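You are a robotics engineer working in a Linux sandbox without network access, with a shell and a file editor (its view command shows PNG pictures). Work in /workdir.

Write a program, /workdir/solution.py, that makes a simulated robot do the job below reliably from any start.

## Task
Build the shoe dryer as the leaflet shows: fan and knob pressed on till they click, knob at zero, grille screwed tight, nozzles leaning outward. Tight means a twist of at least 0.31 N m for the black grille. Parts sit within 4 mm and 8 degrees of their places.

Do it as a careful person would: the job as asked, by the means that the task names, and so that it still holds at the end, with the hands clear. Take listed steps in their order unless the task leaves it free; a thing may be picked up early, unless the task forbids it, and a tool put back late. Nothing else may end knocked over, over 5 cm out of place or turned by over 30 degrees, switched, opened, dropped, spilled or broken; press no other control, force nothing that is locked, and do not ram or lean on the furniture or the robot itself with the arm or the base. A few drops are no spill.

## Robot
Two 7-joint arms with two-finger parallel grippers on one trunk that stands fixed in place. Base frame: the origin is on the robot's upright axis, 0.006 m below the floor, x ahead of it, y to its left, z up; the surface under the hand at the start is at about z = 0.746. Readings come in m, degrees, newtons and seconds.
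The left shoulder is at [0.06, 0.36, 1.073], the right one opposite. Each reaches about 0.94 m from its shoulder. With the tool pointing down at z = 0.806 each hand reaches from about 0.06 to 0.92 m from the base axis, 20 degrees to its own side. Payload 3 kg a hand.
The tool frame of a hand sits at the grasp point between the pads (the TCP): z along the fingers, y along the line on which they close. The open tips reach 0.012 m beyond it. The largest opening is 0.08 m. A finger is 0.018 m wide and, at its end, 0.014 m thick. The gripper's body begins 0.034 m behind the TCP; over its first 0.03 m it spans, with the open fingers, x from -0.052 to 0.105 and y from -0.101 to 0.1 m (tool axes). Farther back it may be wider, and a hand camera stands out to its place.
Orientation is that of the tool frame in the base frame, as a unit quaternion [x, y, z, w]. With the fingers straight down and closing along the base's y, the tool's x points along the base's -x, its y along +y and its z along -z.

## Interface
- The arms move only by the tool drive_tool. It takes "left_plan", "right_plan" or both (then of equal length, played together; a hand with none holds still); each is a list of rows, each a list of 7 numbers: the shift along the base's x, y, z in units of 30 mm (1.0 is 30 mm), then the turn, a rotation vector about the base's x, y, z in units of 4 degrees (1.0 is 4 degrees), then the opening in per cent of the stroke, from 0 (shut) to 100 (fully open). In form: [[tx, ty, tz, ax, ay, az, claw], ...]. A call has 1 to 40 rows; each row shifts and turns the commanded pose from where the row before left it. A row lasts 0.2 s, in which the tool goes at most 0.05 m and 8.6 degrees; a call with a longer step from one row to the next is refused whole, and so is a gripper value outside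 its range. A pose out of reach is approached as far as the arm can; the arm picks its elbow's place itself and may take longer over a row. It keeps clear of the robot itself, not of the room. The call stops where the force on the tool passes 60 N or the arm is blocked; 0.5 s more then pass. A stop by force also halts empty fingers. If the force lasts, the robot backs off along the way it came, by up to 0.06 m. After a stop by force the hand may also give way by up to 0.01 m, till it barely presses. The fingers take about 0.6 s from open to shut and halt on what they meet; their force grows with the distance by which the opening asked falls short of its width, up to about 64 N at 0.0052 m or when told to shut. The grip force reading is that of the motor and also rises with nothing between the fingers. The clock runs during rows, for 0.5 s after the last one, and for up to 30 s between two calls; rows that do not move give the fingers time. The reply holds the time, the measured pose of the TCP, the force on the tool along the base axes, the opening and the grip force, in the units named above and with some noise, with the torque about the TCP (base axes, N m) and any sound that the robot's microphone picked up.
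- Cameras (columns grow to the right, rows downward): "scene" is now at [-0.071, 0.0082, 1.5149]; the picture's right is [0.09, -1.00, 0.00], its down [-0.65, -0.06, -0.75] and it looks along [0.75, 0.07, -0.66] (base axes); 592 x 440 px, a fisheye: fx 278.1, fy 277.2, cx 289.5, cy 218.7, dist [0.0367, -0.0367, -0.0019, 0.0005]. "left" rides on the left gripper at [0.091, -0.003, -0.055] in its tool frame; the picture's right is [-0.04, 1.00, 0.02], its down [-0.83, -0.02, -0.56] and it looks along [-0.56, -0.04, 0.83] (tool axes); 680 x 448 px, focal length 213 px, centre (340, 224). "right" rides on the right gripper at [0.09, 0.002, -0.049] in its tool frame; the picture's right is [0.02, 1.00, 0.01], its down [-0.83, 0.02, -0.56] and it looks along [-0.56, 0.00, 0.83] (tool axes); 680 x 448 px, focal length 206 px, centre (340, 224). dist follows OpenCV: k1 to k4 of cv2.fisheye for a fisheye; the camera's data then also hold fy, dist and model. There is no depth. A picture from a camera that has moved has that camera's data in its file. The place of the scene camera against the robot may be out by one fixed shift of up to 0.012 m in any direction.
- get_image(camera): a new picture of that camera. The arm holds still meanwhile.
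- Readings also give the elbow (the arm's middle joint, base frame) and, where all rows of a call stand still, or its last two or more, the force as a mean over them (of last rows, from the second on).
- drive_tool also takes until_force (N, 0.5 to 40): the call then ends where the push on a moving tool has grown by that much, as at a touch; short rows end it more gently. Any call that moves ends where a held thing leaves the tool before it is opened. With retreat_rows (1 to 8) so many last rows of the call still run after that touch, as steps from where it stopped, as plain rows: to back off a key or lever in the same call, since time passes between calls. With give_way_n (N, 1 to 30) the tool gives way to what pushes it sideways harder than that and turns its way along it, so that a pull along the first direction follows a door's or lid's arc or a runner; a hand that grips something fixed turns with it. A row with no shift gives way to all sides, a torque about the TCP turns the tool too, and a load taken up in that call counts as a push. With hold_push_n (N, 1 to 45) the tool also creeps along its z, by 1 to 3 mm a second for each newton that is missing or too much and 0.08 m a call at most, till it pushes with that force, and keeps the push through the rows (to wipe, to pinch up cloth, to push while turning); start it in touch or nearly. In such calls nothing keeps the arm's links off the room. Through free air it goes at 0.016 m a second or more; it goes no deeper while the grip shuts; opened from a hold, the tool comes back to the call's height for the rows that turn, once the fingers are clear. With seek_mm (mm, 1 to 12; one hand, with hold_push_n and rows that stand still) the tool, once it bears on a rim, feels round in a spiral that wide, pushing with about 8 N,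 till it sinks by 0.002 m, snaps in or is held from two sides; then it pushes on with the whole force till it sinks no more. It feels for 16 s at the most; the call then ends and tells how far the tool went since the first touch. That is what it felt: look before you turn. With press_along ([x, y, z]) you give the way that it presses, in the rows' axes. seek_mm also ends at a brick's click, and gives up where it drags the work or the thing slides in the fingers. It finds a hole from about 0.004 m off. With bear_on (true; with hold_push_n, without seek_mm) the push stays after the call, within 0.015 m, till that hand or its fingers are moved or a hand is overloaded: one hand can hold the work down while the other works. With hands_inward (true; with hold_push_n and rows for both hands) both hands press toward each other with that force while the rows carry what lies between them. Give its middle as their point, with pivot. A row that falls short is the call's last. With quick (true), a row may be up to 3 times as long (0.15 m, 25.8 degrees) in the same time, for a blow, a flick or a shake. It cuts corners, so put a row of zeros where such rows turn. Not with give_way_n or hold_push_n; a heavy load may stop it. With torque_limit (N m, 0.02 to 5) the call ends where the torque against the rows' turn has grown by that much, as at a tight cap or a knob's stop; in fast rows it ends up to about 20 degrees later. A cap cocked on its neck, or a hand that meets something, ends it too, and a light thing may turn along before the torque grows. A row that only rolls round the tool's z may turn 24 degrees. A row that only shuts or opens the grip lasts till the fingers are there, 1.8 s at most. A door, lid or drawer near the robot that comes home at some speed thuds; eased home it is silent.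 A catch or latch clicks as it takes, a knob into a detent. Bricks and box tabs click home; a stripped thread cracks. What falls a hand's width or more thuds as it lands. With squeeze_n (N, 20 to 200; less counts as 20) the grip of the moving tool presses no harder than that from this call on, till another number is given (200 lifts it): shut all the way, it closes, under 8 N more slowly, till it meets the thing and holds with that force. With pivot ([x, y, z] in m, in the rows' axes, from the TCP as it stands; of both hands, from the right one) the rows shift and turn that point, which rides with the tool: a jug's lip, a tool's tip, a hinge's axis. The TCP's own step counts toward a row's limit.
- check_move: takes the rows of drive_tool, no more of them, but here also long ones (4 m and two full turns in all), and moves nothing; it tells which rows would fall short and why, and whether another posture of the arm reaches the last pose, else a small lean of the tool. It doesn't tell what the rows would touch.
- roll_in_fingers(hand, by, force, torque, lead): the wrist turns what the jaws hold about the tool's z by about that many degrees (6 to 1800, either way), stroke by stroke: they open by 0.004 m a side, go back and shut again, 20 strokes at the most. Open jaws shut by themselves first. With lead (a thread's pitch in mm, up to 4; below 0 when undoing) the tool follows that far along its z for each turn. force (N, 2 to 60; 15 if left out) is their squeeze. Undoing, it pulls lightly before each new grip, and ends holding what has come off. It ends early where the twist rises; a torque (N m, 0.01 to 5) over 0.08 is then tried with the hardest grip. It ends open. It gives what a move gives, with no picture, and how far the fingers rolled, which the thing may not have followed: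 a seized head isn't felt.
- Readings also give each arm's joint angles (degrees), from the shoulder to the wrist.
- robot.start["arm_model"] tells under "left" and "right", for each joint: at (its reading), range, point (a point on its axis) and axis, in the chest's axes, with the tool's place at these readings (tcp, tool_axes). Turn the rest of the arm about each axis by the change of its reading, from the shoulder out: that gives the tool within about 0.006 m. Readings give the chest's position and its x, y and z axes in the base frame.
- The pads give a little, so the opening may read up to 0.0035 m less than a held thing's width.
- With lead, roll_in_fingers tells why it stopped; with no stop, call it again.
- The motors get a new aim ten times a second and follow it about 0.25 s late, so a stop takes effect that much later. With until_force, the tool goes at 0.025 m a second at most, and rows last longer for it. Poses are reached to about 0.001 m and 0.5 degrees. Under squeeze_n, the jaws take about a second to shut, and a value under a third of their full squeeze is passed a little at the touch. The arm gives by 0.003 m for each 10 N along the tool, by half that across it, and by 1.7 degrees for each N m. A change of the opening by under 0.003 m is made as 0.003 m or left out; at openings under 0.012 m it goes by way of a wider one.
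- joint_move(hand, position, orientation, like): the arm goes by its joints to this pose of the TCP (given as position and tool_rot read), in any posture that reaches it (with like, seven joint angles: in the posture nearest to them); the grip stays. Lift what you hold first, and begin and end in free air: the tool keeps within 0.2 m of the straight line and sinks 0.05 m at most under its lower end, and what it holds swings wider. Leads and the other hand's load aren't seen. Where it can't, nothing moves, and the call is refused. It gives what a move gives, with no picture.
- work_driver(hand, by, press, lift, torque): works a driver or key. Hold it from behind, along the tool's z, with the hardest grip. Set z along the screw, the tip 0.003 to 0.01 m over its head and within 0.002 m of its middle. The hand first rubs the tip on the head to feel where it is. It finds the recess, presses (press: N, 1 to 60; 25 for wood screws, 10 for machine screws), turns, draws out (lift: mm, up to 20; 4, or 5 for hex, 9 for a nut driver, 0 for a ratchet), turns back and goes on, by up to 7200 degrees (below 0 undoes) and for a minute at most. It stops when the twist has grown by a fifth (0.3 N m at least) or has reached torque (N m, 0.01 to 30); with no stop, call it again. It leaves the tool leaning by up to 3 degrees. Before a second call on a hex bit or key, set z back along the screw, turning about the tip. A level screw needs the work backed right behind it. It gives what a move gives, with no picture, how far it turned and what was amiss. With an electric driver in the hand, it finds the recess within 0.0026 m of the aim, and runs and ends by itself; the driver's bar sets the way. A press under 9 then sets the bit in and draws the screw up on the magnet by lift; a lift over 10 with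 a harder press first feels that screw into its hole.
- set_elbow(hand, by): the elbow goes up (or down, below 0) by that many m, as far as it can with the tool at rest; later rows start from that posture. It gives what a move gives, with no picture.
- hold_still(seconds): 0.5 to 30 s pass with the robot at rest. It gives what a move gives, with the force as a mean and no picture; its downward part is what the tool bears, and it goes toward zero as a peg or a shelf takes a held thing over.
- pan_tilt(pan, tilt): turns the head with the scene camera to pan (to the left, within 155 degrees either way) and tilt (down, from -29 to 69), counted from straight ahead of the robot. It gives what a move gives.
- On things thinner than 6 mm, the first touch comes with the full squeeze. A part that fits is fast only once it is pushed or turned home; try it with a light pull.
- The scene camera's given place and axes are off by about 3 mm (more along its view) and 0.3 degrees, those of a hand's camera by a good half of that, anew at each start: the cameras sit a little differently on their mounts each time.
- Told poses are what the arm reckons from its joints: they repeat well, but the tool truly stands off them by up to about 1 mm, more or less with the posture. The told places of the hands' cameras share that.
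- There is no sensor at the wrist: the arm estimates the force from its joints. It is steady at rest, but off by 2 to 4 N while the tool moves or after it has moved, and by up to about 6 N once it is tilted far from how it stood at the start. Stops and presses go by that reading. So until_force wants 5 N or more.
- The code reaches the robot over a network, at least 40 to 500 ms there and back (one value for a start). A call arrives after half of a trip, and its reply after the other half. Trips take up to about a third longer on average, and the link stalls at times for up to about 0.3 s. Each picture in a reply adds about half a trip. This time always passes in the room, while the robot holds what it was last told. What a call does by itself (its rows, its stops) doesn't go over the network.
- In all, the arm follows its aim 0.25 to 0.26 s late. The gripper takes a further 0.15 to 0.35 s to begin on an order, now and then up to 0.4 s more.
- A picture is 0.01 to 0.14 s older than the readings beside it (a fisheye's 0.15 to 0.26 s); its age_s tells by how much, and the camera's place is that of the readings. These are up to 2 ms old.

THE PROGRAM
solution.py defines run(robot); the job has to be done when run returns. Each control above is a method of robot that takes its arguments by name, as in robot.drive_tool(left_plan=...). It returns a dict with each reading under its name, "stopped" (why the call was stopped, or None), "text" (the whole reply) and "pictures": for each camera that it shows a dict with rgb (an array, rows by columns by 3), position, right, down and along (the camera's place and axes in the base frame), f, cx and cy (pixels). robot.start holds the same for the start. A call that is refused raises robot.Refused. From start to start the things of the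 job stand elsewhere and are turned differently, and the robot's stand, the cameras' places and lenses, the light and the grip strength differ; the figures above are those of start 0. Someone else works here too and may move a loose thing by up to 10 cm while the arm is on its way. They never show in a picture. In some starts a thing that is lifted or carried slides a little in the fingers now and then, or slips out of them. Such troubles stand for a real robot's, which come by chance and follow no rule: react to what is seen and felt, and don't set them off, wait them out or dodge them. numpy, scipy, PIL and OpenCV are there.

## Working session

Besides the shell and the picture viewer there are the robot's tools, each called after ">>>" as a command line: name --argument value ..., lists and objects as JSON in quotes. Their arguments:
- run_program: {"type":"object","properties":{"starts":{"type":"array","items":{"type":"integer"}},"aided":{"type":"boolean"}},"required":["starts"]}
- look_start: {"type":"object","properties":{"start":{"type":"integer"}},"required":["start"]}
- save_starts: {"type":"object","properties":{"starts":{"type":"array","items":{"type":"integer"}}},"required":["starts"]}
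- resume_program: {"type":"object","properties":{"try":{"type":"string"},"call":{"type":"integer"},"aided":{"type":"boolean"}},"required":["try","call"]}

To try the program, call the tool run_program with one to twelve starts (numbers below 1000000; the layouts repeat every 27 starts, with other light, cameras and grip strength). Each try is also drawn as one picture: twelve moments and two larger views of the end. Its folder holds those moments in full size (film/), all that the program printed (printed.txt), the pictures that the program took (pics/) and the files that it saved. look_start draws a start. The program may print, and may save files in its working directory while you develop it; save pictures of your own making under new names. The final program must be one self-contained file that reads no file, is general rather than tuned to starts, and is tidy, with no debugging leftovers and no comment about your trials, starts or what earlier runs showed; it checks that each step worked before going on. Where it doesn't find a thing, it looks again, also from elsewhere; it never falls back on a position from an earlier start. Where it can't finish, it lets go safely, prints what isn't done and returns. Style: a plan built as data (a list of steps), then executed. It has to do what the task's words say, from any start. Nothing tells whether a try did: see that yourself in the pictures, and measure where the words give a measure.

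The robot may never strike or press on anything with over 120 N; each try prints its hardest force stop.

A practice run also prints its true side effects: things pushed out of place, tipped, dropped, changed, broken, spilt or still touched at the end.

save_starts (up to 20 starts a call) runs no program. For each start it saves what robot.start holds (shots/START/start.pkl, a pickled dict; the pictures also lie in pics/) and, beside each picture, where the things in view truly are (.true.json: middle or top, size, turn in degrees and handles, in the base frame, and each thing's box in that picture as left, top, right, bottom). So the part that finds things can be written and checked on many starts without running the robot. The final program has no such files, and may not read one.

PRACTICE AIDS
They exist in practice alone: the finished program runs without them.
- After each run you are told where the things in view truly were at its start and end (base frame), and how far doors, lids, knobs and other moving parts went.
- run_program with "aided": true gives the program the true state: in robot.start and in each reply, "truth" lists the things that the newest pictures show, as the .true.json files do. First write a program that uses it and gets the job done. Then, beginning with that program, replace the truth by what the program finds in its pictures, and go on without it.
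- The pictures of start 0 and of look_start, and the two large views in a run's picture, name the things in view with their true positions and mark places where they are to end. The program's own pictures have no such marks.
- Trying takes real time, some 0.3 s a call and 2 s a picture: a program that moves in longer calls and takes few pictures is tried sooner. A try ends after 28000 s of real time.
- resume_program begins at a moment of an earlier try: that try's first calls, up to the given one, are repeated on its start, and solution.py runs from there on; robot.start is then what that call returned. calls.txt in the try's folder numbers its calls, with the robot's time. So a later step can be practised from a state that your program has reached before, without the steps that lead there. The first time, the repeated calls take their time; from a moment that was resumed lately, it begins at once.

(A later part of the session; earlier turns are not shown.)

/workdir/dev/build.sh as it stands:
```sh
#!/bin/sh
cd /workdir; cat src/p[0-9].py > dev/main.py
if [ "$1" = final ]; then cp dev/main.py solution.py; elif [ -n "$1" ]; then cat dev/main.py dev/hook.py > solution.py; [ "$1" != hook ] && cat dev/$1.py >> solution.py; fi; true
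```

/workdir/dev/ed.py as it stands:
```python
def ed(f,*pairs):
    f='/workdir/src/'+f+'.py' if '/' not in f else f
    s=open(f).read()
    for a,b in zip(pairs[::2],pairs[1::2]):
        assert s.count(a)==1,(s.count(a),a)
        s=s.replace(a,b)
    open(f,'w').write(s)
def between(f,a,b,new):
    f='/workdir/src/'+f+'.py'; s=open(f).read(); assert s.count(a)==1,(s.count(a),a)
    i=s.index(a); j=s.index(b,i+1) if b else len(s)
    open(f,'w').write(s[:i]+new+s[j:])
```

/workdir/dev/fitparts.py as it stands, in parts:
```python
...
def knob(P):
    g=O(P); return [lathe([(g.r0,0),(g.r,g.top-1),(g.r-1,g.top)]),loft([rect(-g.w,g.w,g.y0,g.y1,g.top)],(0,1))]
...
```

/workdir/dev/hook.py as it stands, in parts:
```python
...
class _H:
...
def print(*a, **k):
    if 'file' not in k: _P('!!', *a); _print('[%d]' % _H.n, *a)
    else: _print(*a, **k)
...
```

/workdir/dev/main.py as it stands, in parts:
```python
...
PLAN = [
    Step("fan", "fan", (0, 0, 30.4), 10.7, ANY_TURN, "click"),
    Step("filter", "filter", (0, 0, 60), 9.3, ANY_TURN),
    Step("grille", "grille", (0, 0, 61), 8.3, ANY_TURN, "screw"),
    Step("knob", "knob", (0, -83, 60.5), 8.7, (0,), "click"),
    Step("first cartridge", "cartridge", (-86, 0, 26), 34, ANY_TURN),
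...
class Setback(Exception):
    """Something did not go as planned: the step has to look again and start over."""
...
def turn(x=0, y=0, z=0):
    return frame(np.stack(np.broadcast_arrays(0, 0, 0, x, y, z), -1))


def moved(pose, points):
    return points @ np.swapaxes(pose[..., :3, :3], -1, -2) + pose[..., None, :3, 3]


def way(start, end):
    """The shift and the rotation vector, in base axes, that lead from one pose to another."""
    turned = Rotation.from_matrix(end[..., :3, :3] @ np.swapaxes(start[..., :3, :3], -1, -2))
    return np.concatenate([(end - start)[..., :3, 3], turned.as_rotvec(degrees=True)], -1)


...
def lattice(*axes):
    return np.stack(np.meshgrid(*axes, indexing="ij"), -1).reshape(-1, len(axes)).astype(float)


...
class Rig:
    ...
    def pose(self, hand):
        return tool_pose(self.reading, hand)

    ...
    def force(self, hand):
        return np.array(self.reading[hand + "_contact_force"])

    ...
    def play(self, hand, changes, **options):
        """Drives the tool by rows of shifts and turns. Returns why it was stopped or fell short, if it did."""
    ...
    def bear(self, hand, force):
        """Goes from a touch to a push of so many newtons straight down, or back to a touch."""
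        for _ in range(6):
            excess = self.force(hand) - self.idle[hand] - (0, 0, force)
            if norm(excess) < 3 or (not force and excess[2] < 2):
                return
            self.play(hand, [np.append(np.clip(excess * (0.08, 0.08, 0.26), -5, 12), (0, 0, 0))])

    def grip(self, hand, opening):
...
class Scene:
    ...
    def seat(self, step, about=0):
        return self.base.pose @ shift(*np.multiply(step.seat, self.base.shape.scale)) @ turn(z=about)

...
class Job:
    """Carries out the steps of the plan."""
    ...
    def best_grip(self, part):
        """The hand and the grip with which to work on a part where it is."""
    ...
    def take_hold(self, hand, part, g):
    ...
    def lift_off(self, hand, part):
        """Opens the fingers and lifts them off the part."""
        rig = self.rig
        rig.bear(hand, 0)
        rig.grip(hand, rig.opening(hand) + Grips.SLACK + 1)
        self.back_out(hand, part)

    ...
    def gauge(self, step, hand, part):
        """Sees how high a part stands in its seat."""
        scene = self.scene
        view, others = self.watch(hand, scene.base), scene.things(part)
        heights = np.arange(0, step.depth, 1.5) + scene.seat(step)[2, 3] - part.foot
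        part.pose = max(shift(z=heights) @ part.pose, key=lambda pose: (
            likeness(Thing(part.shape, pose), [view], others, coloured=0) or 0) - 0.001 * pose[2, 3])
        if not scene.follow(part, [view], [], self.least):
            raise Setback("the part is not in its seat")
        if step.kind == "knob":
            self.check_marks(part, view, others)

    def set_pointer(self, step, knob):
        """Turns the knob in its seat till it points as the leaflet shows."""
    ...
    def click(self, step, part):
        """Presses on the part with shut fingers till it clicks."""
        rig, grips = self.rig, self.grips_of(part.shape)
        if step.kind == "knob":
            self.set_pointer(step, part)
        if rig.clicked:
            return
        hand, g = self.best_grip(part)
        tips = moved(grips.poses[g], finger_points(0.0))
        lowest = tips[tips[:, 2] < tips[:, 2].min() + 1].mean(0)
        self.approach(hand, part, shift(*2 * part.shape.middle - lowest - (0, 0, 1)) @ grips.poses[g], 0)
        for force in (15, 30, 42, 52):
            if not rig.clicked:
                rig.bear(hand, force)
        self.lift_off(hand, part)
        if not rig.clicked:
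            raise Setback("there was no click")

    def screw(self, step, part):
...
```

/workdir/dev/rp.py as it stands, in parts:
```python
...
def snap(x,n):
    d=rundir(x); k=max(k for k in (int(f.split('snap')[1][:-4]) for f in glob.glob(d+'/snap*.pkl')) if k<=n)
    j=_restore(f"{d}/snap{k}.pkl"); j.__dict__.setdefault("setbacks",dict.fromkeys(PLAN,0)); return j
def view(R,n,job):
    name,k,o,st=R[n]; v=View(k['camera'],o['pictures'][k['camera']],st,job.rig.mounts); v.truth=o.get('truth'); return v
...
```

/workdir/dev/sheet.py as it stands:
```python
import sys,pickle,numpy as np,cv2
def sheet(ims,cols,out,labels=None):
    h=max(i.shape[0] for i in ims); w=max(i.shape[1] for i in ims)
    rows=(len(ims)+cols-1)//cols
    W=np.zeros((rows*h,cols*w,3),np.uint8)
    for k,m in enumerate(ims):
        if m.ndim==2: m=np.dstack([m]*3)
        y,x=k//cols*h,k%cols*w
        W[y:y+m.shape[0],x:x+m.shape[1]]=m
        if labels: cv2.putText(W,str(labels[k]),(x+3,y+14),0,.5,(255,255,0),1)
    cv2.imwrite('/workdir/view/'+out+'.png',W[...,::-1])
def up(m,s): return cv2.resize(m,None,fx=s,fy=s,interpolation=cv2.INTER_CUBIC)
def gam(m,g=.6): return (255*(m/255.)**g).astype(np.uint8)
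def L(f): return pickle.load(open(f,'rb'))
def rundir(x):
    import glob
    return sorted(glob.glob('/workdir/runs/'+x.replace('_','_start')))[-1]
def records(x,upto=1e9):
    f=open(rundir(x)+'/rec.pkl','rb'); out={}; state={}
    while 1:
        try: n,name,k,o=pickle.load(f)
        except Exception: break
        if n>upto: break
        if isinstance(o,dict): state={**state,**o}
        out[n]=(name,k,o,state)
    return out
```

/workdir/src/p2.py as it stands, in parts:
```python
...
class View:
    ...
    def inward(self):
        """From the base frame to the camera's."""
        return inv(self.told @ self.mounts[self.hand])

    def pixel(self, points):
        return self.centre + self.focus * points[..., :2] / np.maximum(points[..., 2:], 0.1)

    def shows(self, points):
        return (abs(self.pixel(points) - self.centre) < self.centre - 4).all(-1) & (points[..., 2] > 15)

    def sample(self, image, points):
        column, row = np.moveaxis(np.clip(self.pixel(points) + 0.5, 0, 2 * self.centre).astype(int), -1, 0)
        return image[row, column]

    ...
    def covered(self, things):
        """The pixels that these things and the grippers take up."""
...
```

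```bash
cd /workdir/dev; cat > r.py <<'F'
_H.resume='/workdir/runs/064_start153/snap230.pkl'
def _go(self):
    step=PLAN[3]; knob=self.scene.seated['knob']; rig=self.rig
    self.gauge(step,'right',knob)
    for by in (None, 14, None):
        error = way(knob.pose, self.scene.seat(step, step.turns[0]))[5]
        print('error', error, [(x['name'][:12],x['yaw']) for x in _H.truth if 'knob' in x['name'] or 'base' in x['name']])
        hand, g = self.best_grip(knob)
        self.take_hold(hand, knob, g)
        grip = inv(knob.pose) @ self.rig.pose(hand)
        poses = knob.pose @ turn(z=np.linspace(0, by or error, 12)) @ grip
        print(self.rig.play(hand, way(poses[:-1], poses[1:]), torque_limit=0.4))
        knob.pose = self.rig.pose(hand) @ inv(grip)
        self.lift_off(hand, knob)
        self.gauge(step, hand, knob)
    error = way(knob.pose, self.scene.seat(step, step.turns[0]))[5]
    print('error', error, [(x['name'][:12],x['yaw']) for x in _H.truth if 'knob' in x['name'] or 'base' in x['name']])
Job.run=_go
F
./build.sh r
```

```text
(no output)
```

>>> resume_program --try "064_start153" --call 230 --aided true

```text
start 153: the program ran to its end; ended at 478 s after 44 calls; force stops 0; side effects: none; picture: runs/065_start153/film.png
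truly, at the start (base frame, m): shoe dryer base middle [0.617, 0.132, 0.781], turned 4.0 degrees; short black duct middle [0.885, -0.049, 0.755], turned 121.0 degrees; teal nozzle middle [0.848, 0.476, 0.798], turned -21.0 degrees; short black duct middle [0.69, -0.184, 0.787], turned -177.0 degrees; teal nozzle middle [0.772, 0.454, 0.798], turned 83.0 degrees; long white duct middle [0.75, -0.099, 0.816], turned -52.0 degrees; teal nozzle middle [0.827, 0.335, 0.798], turned -97.0 degrees; long white duct middle [0.808, -0.201, 0.816], turned -44.0 degrees; teal nozzle middle [0.758, 0.344, 0.798], turned -97.0 degrees; yellow charcoal cartridge middle [0.626, -0.24, 0.773], turned -93.0 degrees; yellow charcoal cartridge middle [0.565, -0.237, 0.773], turned -93.0 degrees; blue filter middle [0.583, 0.521, 0.754], turned -125.0 degrees; white fan wheel middle [0.599, -0.134, 0.762], turned -93.0 degrees; black grille middle [0.507, 0.383, 0.758], turned -14.0 degrees; orange timer knob middle [0.682, 0.429, 0.757], turned -77.0 degrees; nozzle board middle [0.724, 0.404, 0.751], turned -97.0 degrees
truly, at the end (base frame, m): shoe dryer base middle [0.615, 0.133, 0.781], turned 3.0 degrees; short black duct middle [0.885, -0.049, 0.755], turned 121.0 degrees; teal nozzle middle [0.848, 0.476, 0.798], turned -21.0 degrees; short black duct middle [0.69, -0.184, 0.787], turned -177.0 degrees; teal nozzle middle [0.772, 0.454, 0.798], turned 83.0 degrees; long white duct middle [0.75, -0.099, 0.816], turned -52.0 degrees; teal nozzle middle [0.827, 0.335, 0.798], turned -97.0 degrees; long white duct middle [0.808, -0.201, 0.816], turned -44.0 degrees; teal nozzle middle [0.758, 0.344, 0.798], turned -97.0 degrees; yellow charcoal cartridge middle [0.626, -0.24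, 0.773], turned -93.0 degrees; yellow charcoal cartridge middle [0.565, -0.237, 0.773], turned -93.0 degrees; blue filter middle [0.616, 0.133, 0.806], turned -145.0 degrees; white fan wheel middle [0.615, 0.133, 0.783], turned -30.0 degrees; black grille middle [0.615, 0.133, 0.815], turned 12.0 degrees; orange timer knob middle [0.618, 0.054, 0.807], turned 3.0 degrees
[231] error -3.2661342515701954 [('shoe dryer b', 4.0), ('orange timer', 9.0)]
[241] None
[244] error -1.7593220420607176 [('shoe dryer b', 4.0), ('orange timer', 6.0)]
[253] None
[256] error -15.714988427068159 [('shoe dryer b', 4.0), ('orange timer', 19.0)]
[265] None
[268] error 1.4754999467508554 [('shoe dryer b', 3.0), ('orange timer', 3.0)]
[274] Not done: first cartridge, second cartridge, first long duct, second long duct, first high nozzle, second high nozzle, first short duct, second short duct, first low nozzle, second low nozzle
[274] time 477.5 cpu 4
```

```bash
cd /workdir/dev; sed -n 1,60p ../src/p1.py
```

```text
"""Builds the shoe dryer of the leaflet.

Every thing is found by fitting its shape to the pictures of the hand cameras. For each step of PLAN a grip is
chosen that suits both where the part lies and where it goes, if need be by way of the table or the other hand.
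Lengths are in mm, angles in degrees, and poses are 4 x 4 matrices in the robot's base frame.
"""
from copy import copy
from dataclasses import dataclass
from functools import cached_property, reduce
from itertools import product

import cv2
import numpy as np
from numpy.linalg import inv, norm
from scipy.spatial import ConvexHull, cKDTree
from scipy.spatial.transform import Rotation


# ------------------------------------------------------------------------------------------------------ the plan

@dataclass(frozen=True)
class Step:
    name: str
    kind: str
    seat: tuple           # the middle of the part's underside on the dryer's base, whose dial is at -y
    depth: float          # how far the part slides in before it sits
    turns: tuple          # the turns on the base that are all as the leaflet shows
    finish: str = "rest"  # rest, click or screw
    onto: str = None      # the step whose part carries this one, where that is not the base


ANY_TURN = tuple(range(0, 360, 15))
PLAN = [
    Step("fan", "fan", (0, 0, 30.4), 10.7, ANY_TURN, "click"),
    Step("filter", "filter", (0, 0, 60), 9.3, ANY_TURN),
    Step("grille", "grille", (0, 0, 61), 8.3, ANY_TURN, "screw"),
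    Step("knob", "knob", (0, -83, 60.5), 8.7, (0,), "click"),
    Step("first cartridge", "cartridge", (-86, 0, 26), 34, ANY_TURN),
    Step("second cartridge", "cartridge", (86, 0, 26), 34, ANY_TURN),
    Step("first long duct", "long duct", (-86, 76, 60), 22, (0, 180)),
    Step("second long duct", "long duct", (86, 76, 60), 22, (0, 180)),
    Step("first high nozzle", "nozzle", (86, 76, 180), 20, (0,), onto="second long duct"),
    Step("second high nozzle", "nozzle", (-86, 76, 180), 20, (180,), onto="first long duct"),
    Step("first short duct", "short duct", (-86, -76, 60), 22, (0, 180)),
    Step("second short duct", "short duct", (86, -76, 60), 22, (0, 180)),
    Step("first low nozzle", "nozzle", (86, -76, 120), 20, (0,), onto="second short duct"),
    Step("second low nozzle", "nozzle", (-86, -76, 120), 20, (180,), onto="first short duct"),
]


class Setback(Exception):
    """Something did not go as planned: the step has to look again and start over."""


# ------------------------------------------------------------------------------------------------------ geometry

RANDOM = np.random.default_rng(0)


def frame(change):
```

```bash
cd /workdir/dev; cat > e.py <<'E'
from ed import *
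ed('p1','''    finish: str = "rest"  # rest, click or screw''','''    finish: str = "rest"  # rest, click, click_at_zero or screw''',
'''8.7, (0,), "click"),''','''8.7, (0,), "click_at_zero"),''')
ed('p4','''        """Goes from a touch to a push of so many newtons straight down, or back to a touch."""
        for _ in range(6):
            excess = self.force(hand) - self.idle[hand] - (0, 0, force)
            if norm(excess) < 3 or (not force and excess[2] < 2):
                return
            self.play(hand, [np.append(np.clip(excess * (0.08, 0.08, 0.26), -5, 12), (0, 0, 0))])
''','''        """Goes from a touch to a push of so many newtons straight down, or back to a touch. Returns the change asked for."""
        total = np.zeros(6)
        for _ in range(6):
            excess = self.force(hand) - self.idle[hand] - (0, 0, force)
            if norm(excess) < 3 or (not force and excess[2] < 2):
                break
            change = np.append(np.clip(excess * (0.08, 0.08, 0.26), -5, 12), (0, 0, 0))
            self.play(hand, [change])
            total += change
        return total
''',
'''        if step.kind == "knob":
            self.set_pointer(step, part)
        if rig.clicked:''','''        if rig.clicked:''',
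'''        for force in (15, 30, 42, 52):
            if not rig.clicked:
                rig.bear(hand, force)
        self.lift_off(hand, part)
        if not rig.clicked:
            raise Setback("there was no click")
''','''        pressed = sum((rig.bear(hand, force) for force in (15, 30, 42, 52) if not rig.clicked), np.zeros(6))
        rig.play(hand, [-pressed / 3] * 3)
        self.lift_off(hand, part)
        if not rig.clicked:
            raise Setback("there was no click")
        self.gauge(step, hand, part)

    def click_at_zero(self, step, knob):
        for action in (self.set_pointer, self.click, self.set_pointer):
            action(step, knob)
''')
E
python3 e.py; ./build.sh hook
cat > lf.py <<'E'
from rp import *
out=[];lab=[]
for x in sys.argv[1:]:
    R=records(x); j=snap(x,200); s=j.scene
    L_=open(rundir(x)+'/log.txt').read().split('\n')
    ims=[int(l.split()[0]) for l in L_ if ' img ' in l][:14]
    c=s.leaflet.shape.corners; lo,hi=c.min(0),c.max(0)
    g=lattice(np.linspace(hi[0],lo[0],330),np.linspace(hi[1],lo[1],450),hi[2])
    best=None
    for n in ims:
        v=view(R,n,j); q=moved(v.inward@s.leaflet.pose,g); p=v.pixel(q)
        a=v.shows(q).mean()**4*cv2.contourArea(cv2.convexHull(p[::50].astype(np.float32)))*(1-v.sample(v.covered([]),q).mean())**4
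        if best is None or a>best[0]: best=(a,cv2.remap(v.rgb,p.reshape(330,450,2).astype(np.float32),None,cv2.INTER_CUBIC))
    out.append(best[1]); lab.append(x)
sheet(out,3,'a',lab)
E
python3 lf.py 064_147 064_148 064_149 064_150 064_151 064_152 064_153 064_154 064_156
```

```text
(no output)
```

View /workdir/view/a.png

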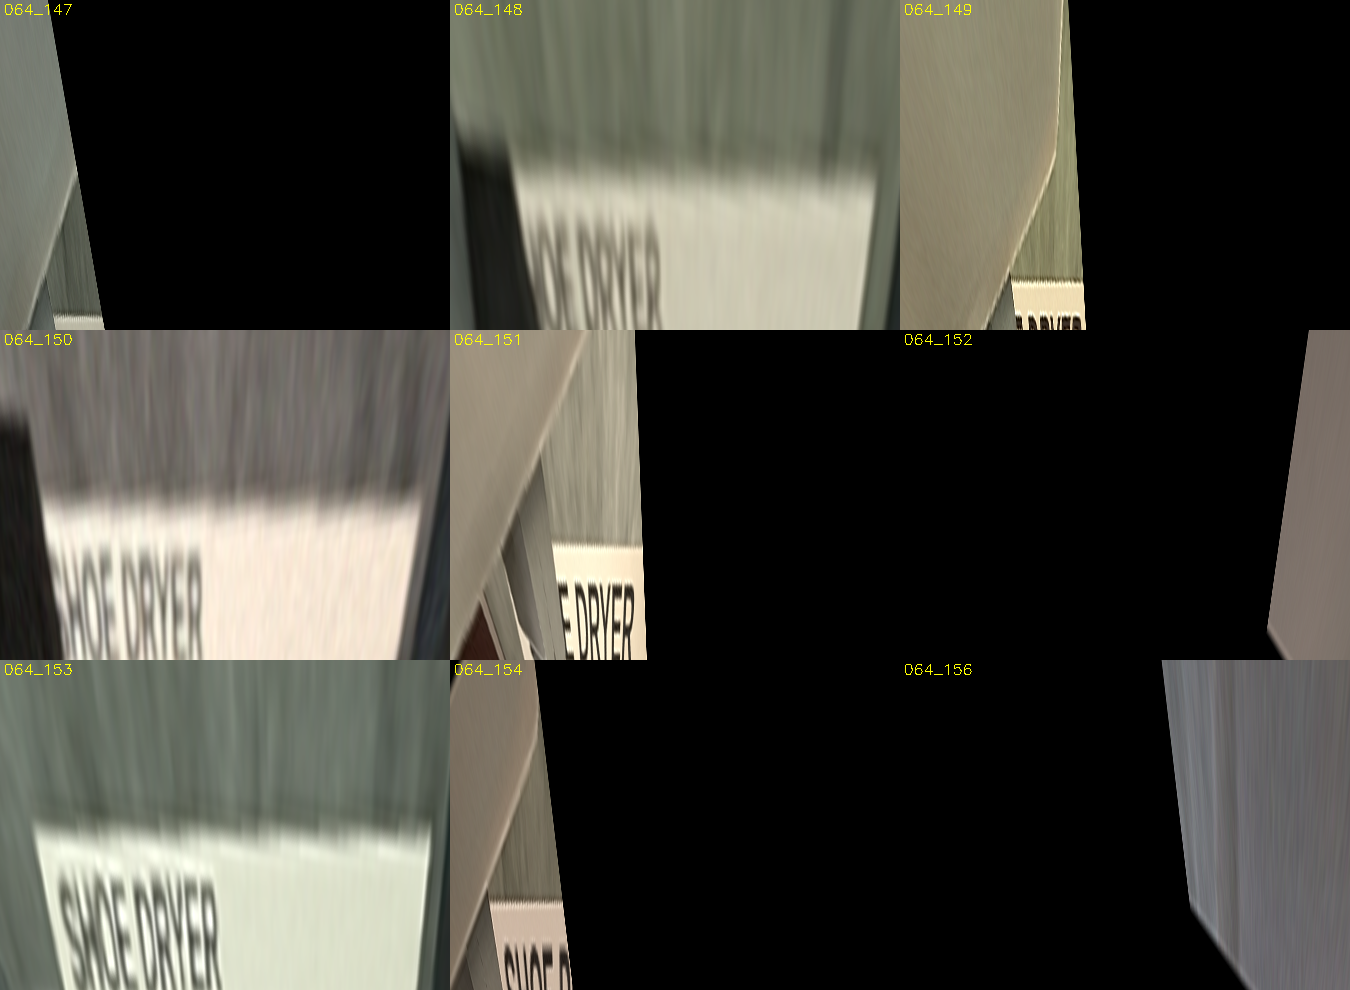

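```bash
cd /workdir/dev; sed -i 's/^    best=None/    g[:,2]=lo[2]+(g[:,0]-lo[0])\/(hi[0]-lo[0])*(hi[2]-lo[2]); best=None/' lf.py; python3 lf.py 064_147 064_148 064_149 064_150 064_151 064_152 064_153 064_154 064_156 064_139 064_140 064_155
```

```text
(no output)
```

View /workdir/view/a.png

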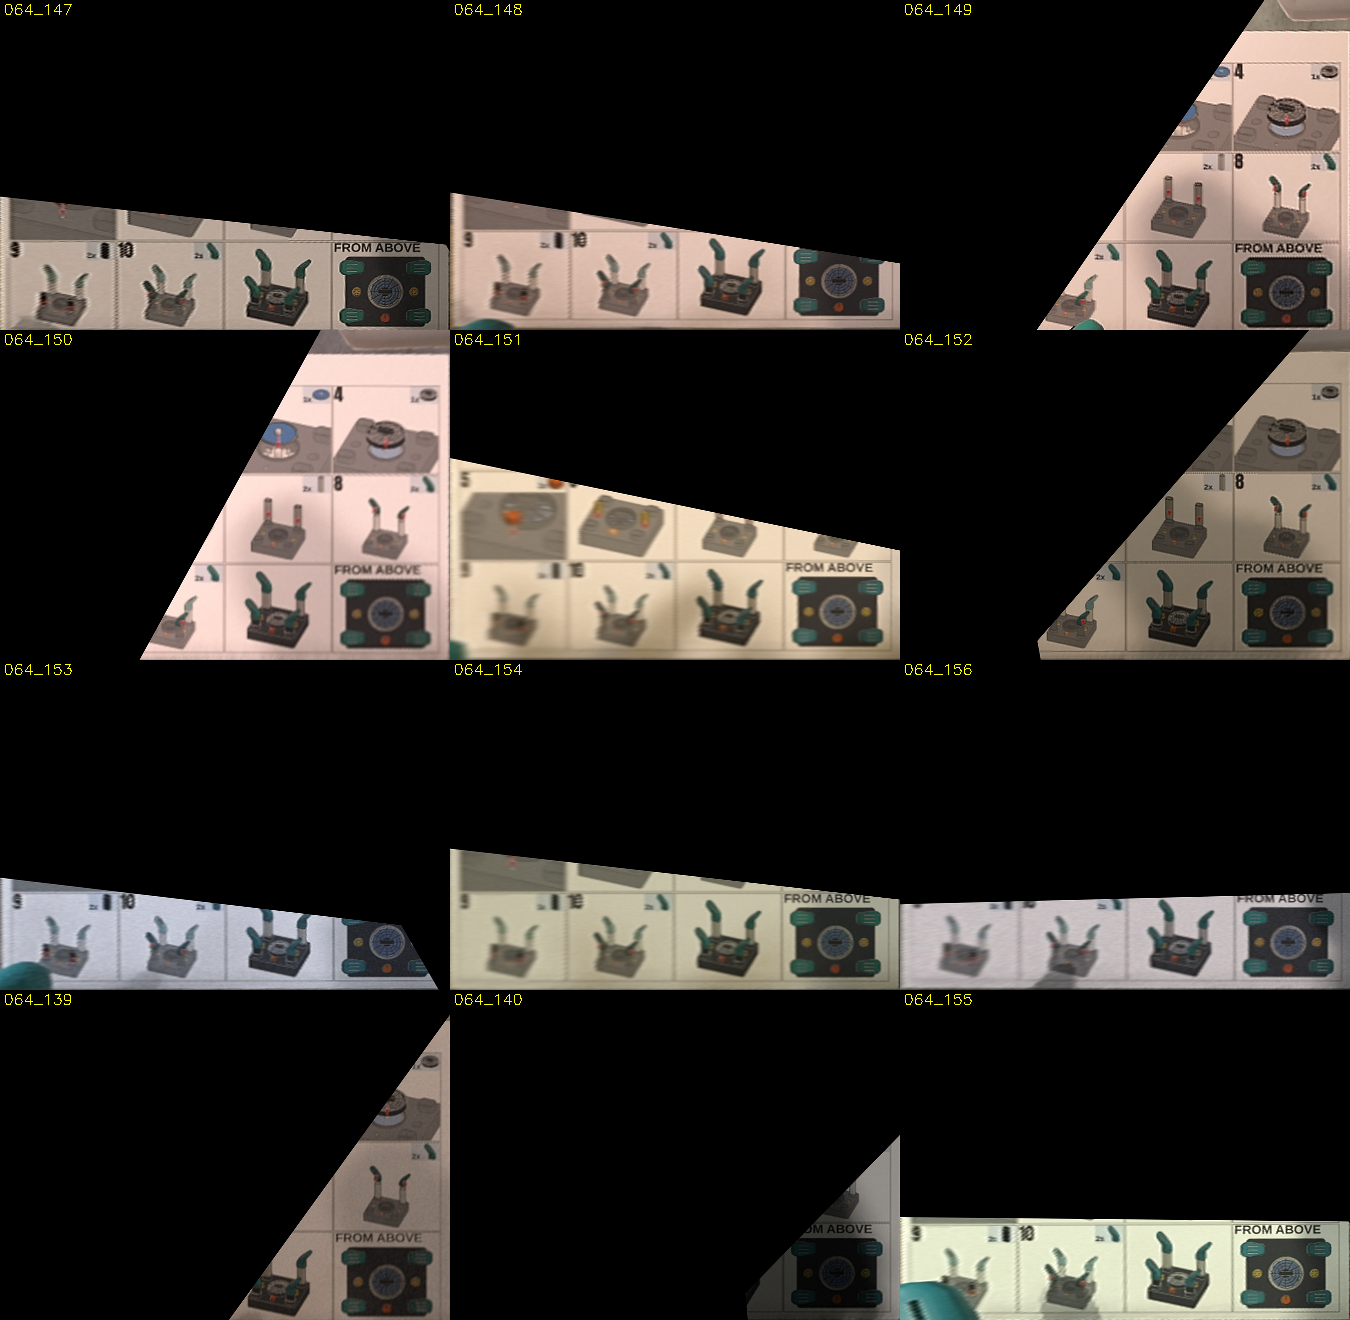

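```bash
cd /workdir/dev; sed -i 's/cv2.convexHull(p\[::50\].astype(np.float32))/cv2.convexHull(np.clip(p[::50],0,(680,448)).astype(np.float32))/; s/\]\[:14\]/][:60]/' lf.py; python3 lf.py 064_147 064_148 064_149 064_150 064_151 064_152 064_153 064_154 064_156 064_139 064_140 064_155
```

```text
(no output)
```

View /workdir/view/a.png

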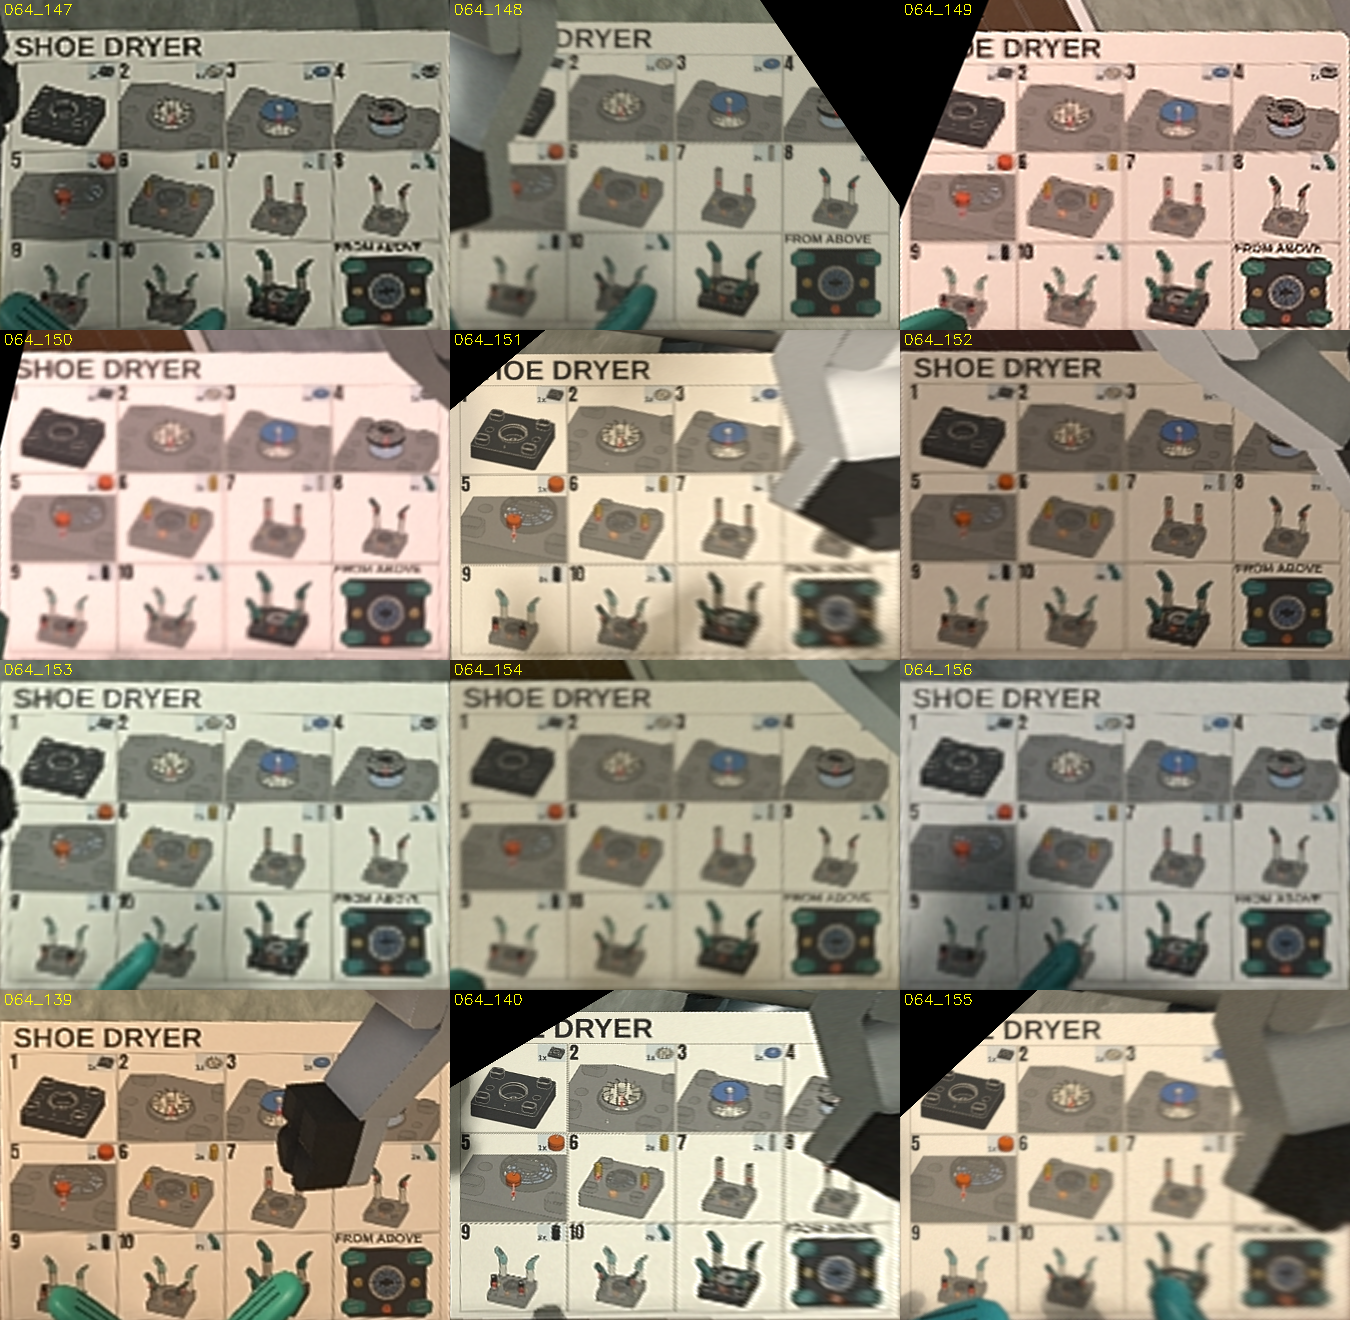

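```bash
cd /workdir/dev; ./build.sh hook; tail -3 ../solution.py | cut -c1-100; python3 -c "import ast;ast.parse(open('../solution.py').read())"; df -h /workdir | tail -1
```

```text
    _H.gs = _gs(*a); return _H.gs
_wrap(Job, 'lifts_alone', None, lambda s, r, c, hand, *a: _P('      LOAD %.1f stays %.2f' % (s.rig.i
_wrap(Rig, 'weigh', None, lambda s, r, *a: setattr(_H, 'w', r))
/dev/vda        252G   39G   43G  48% /
```

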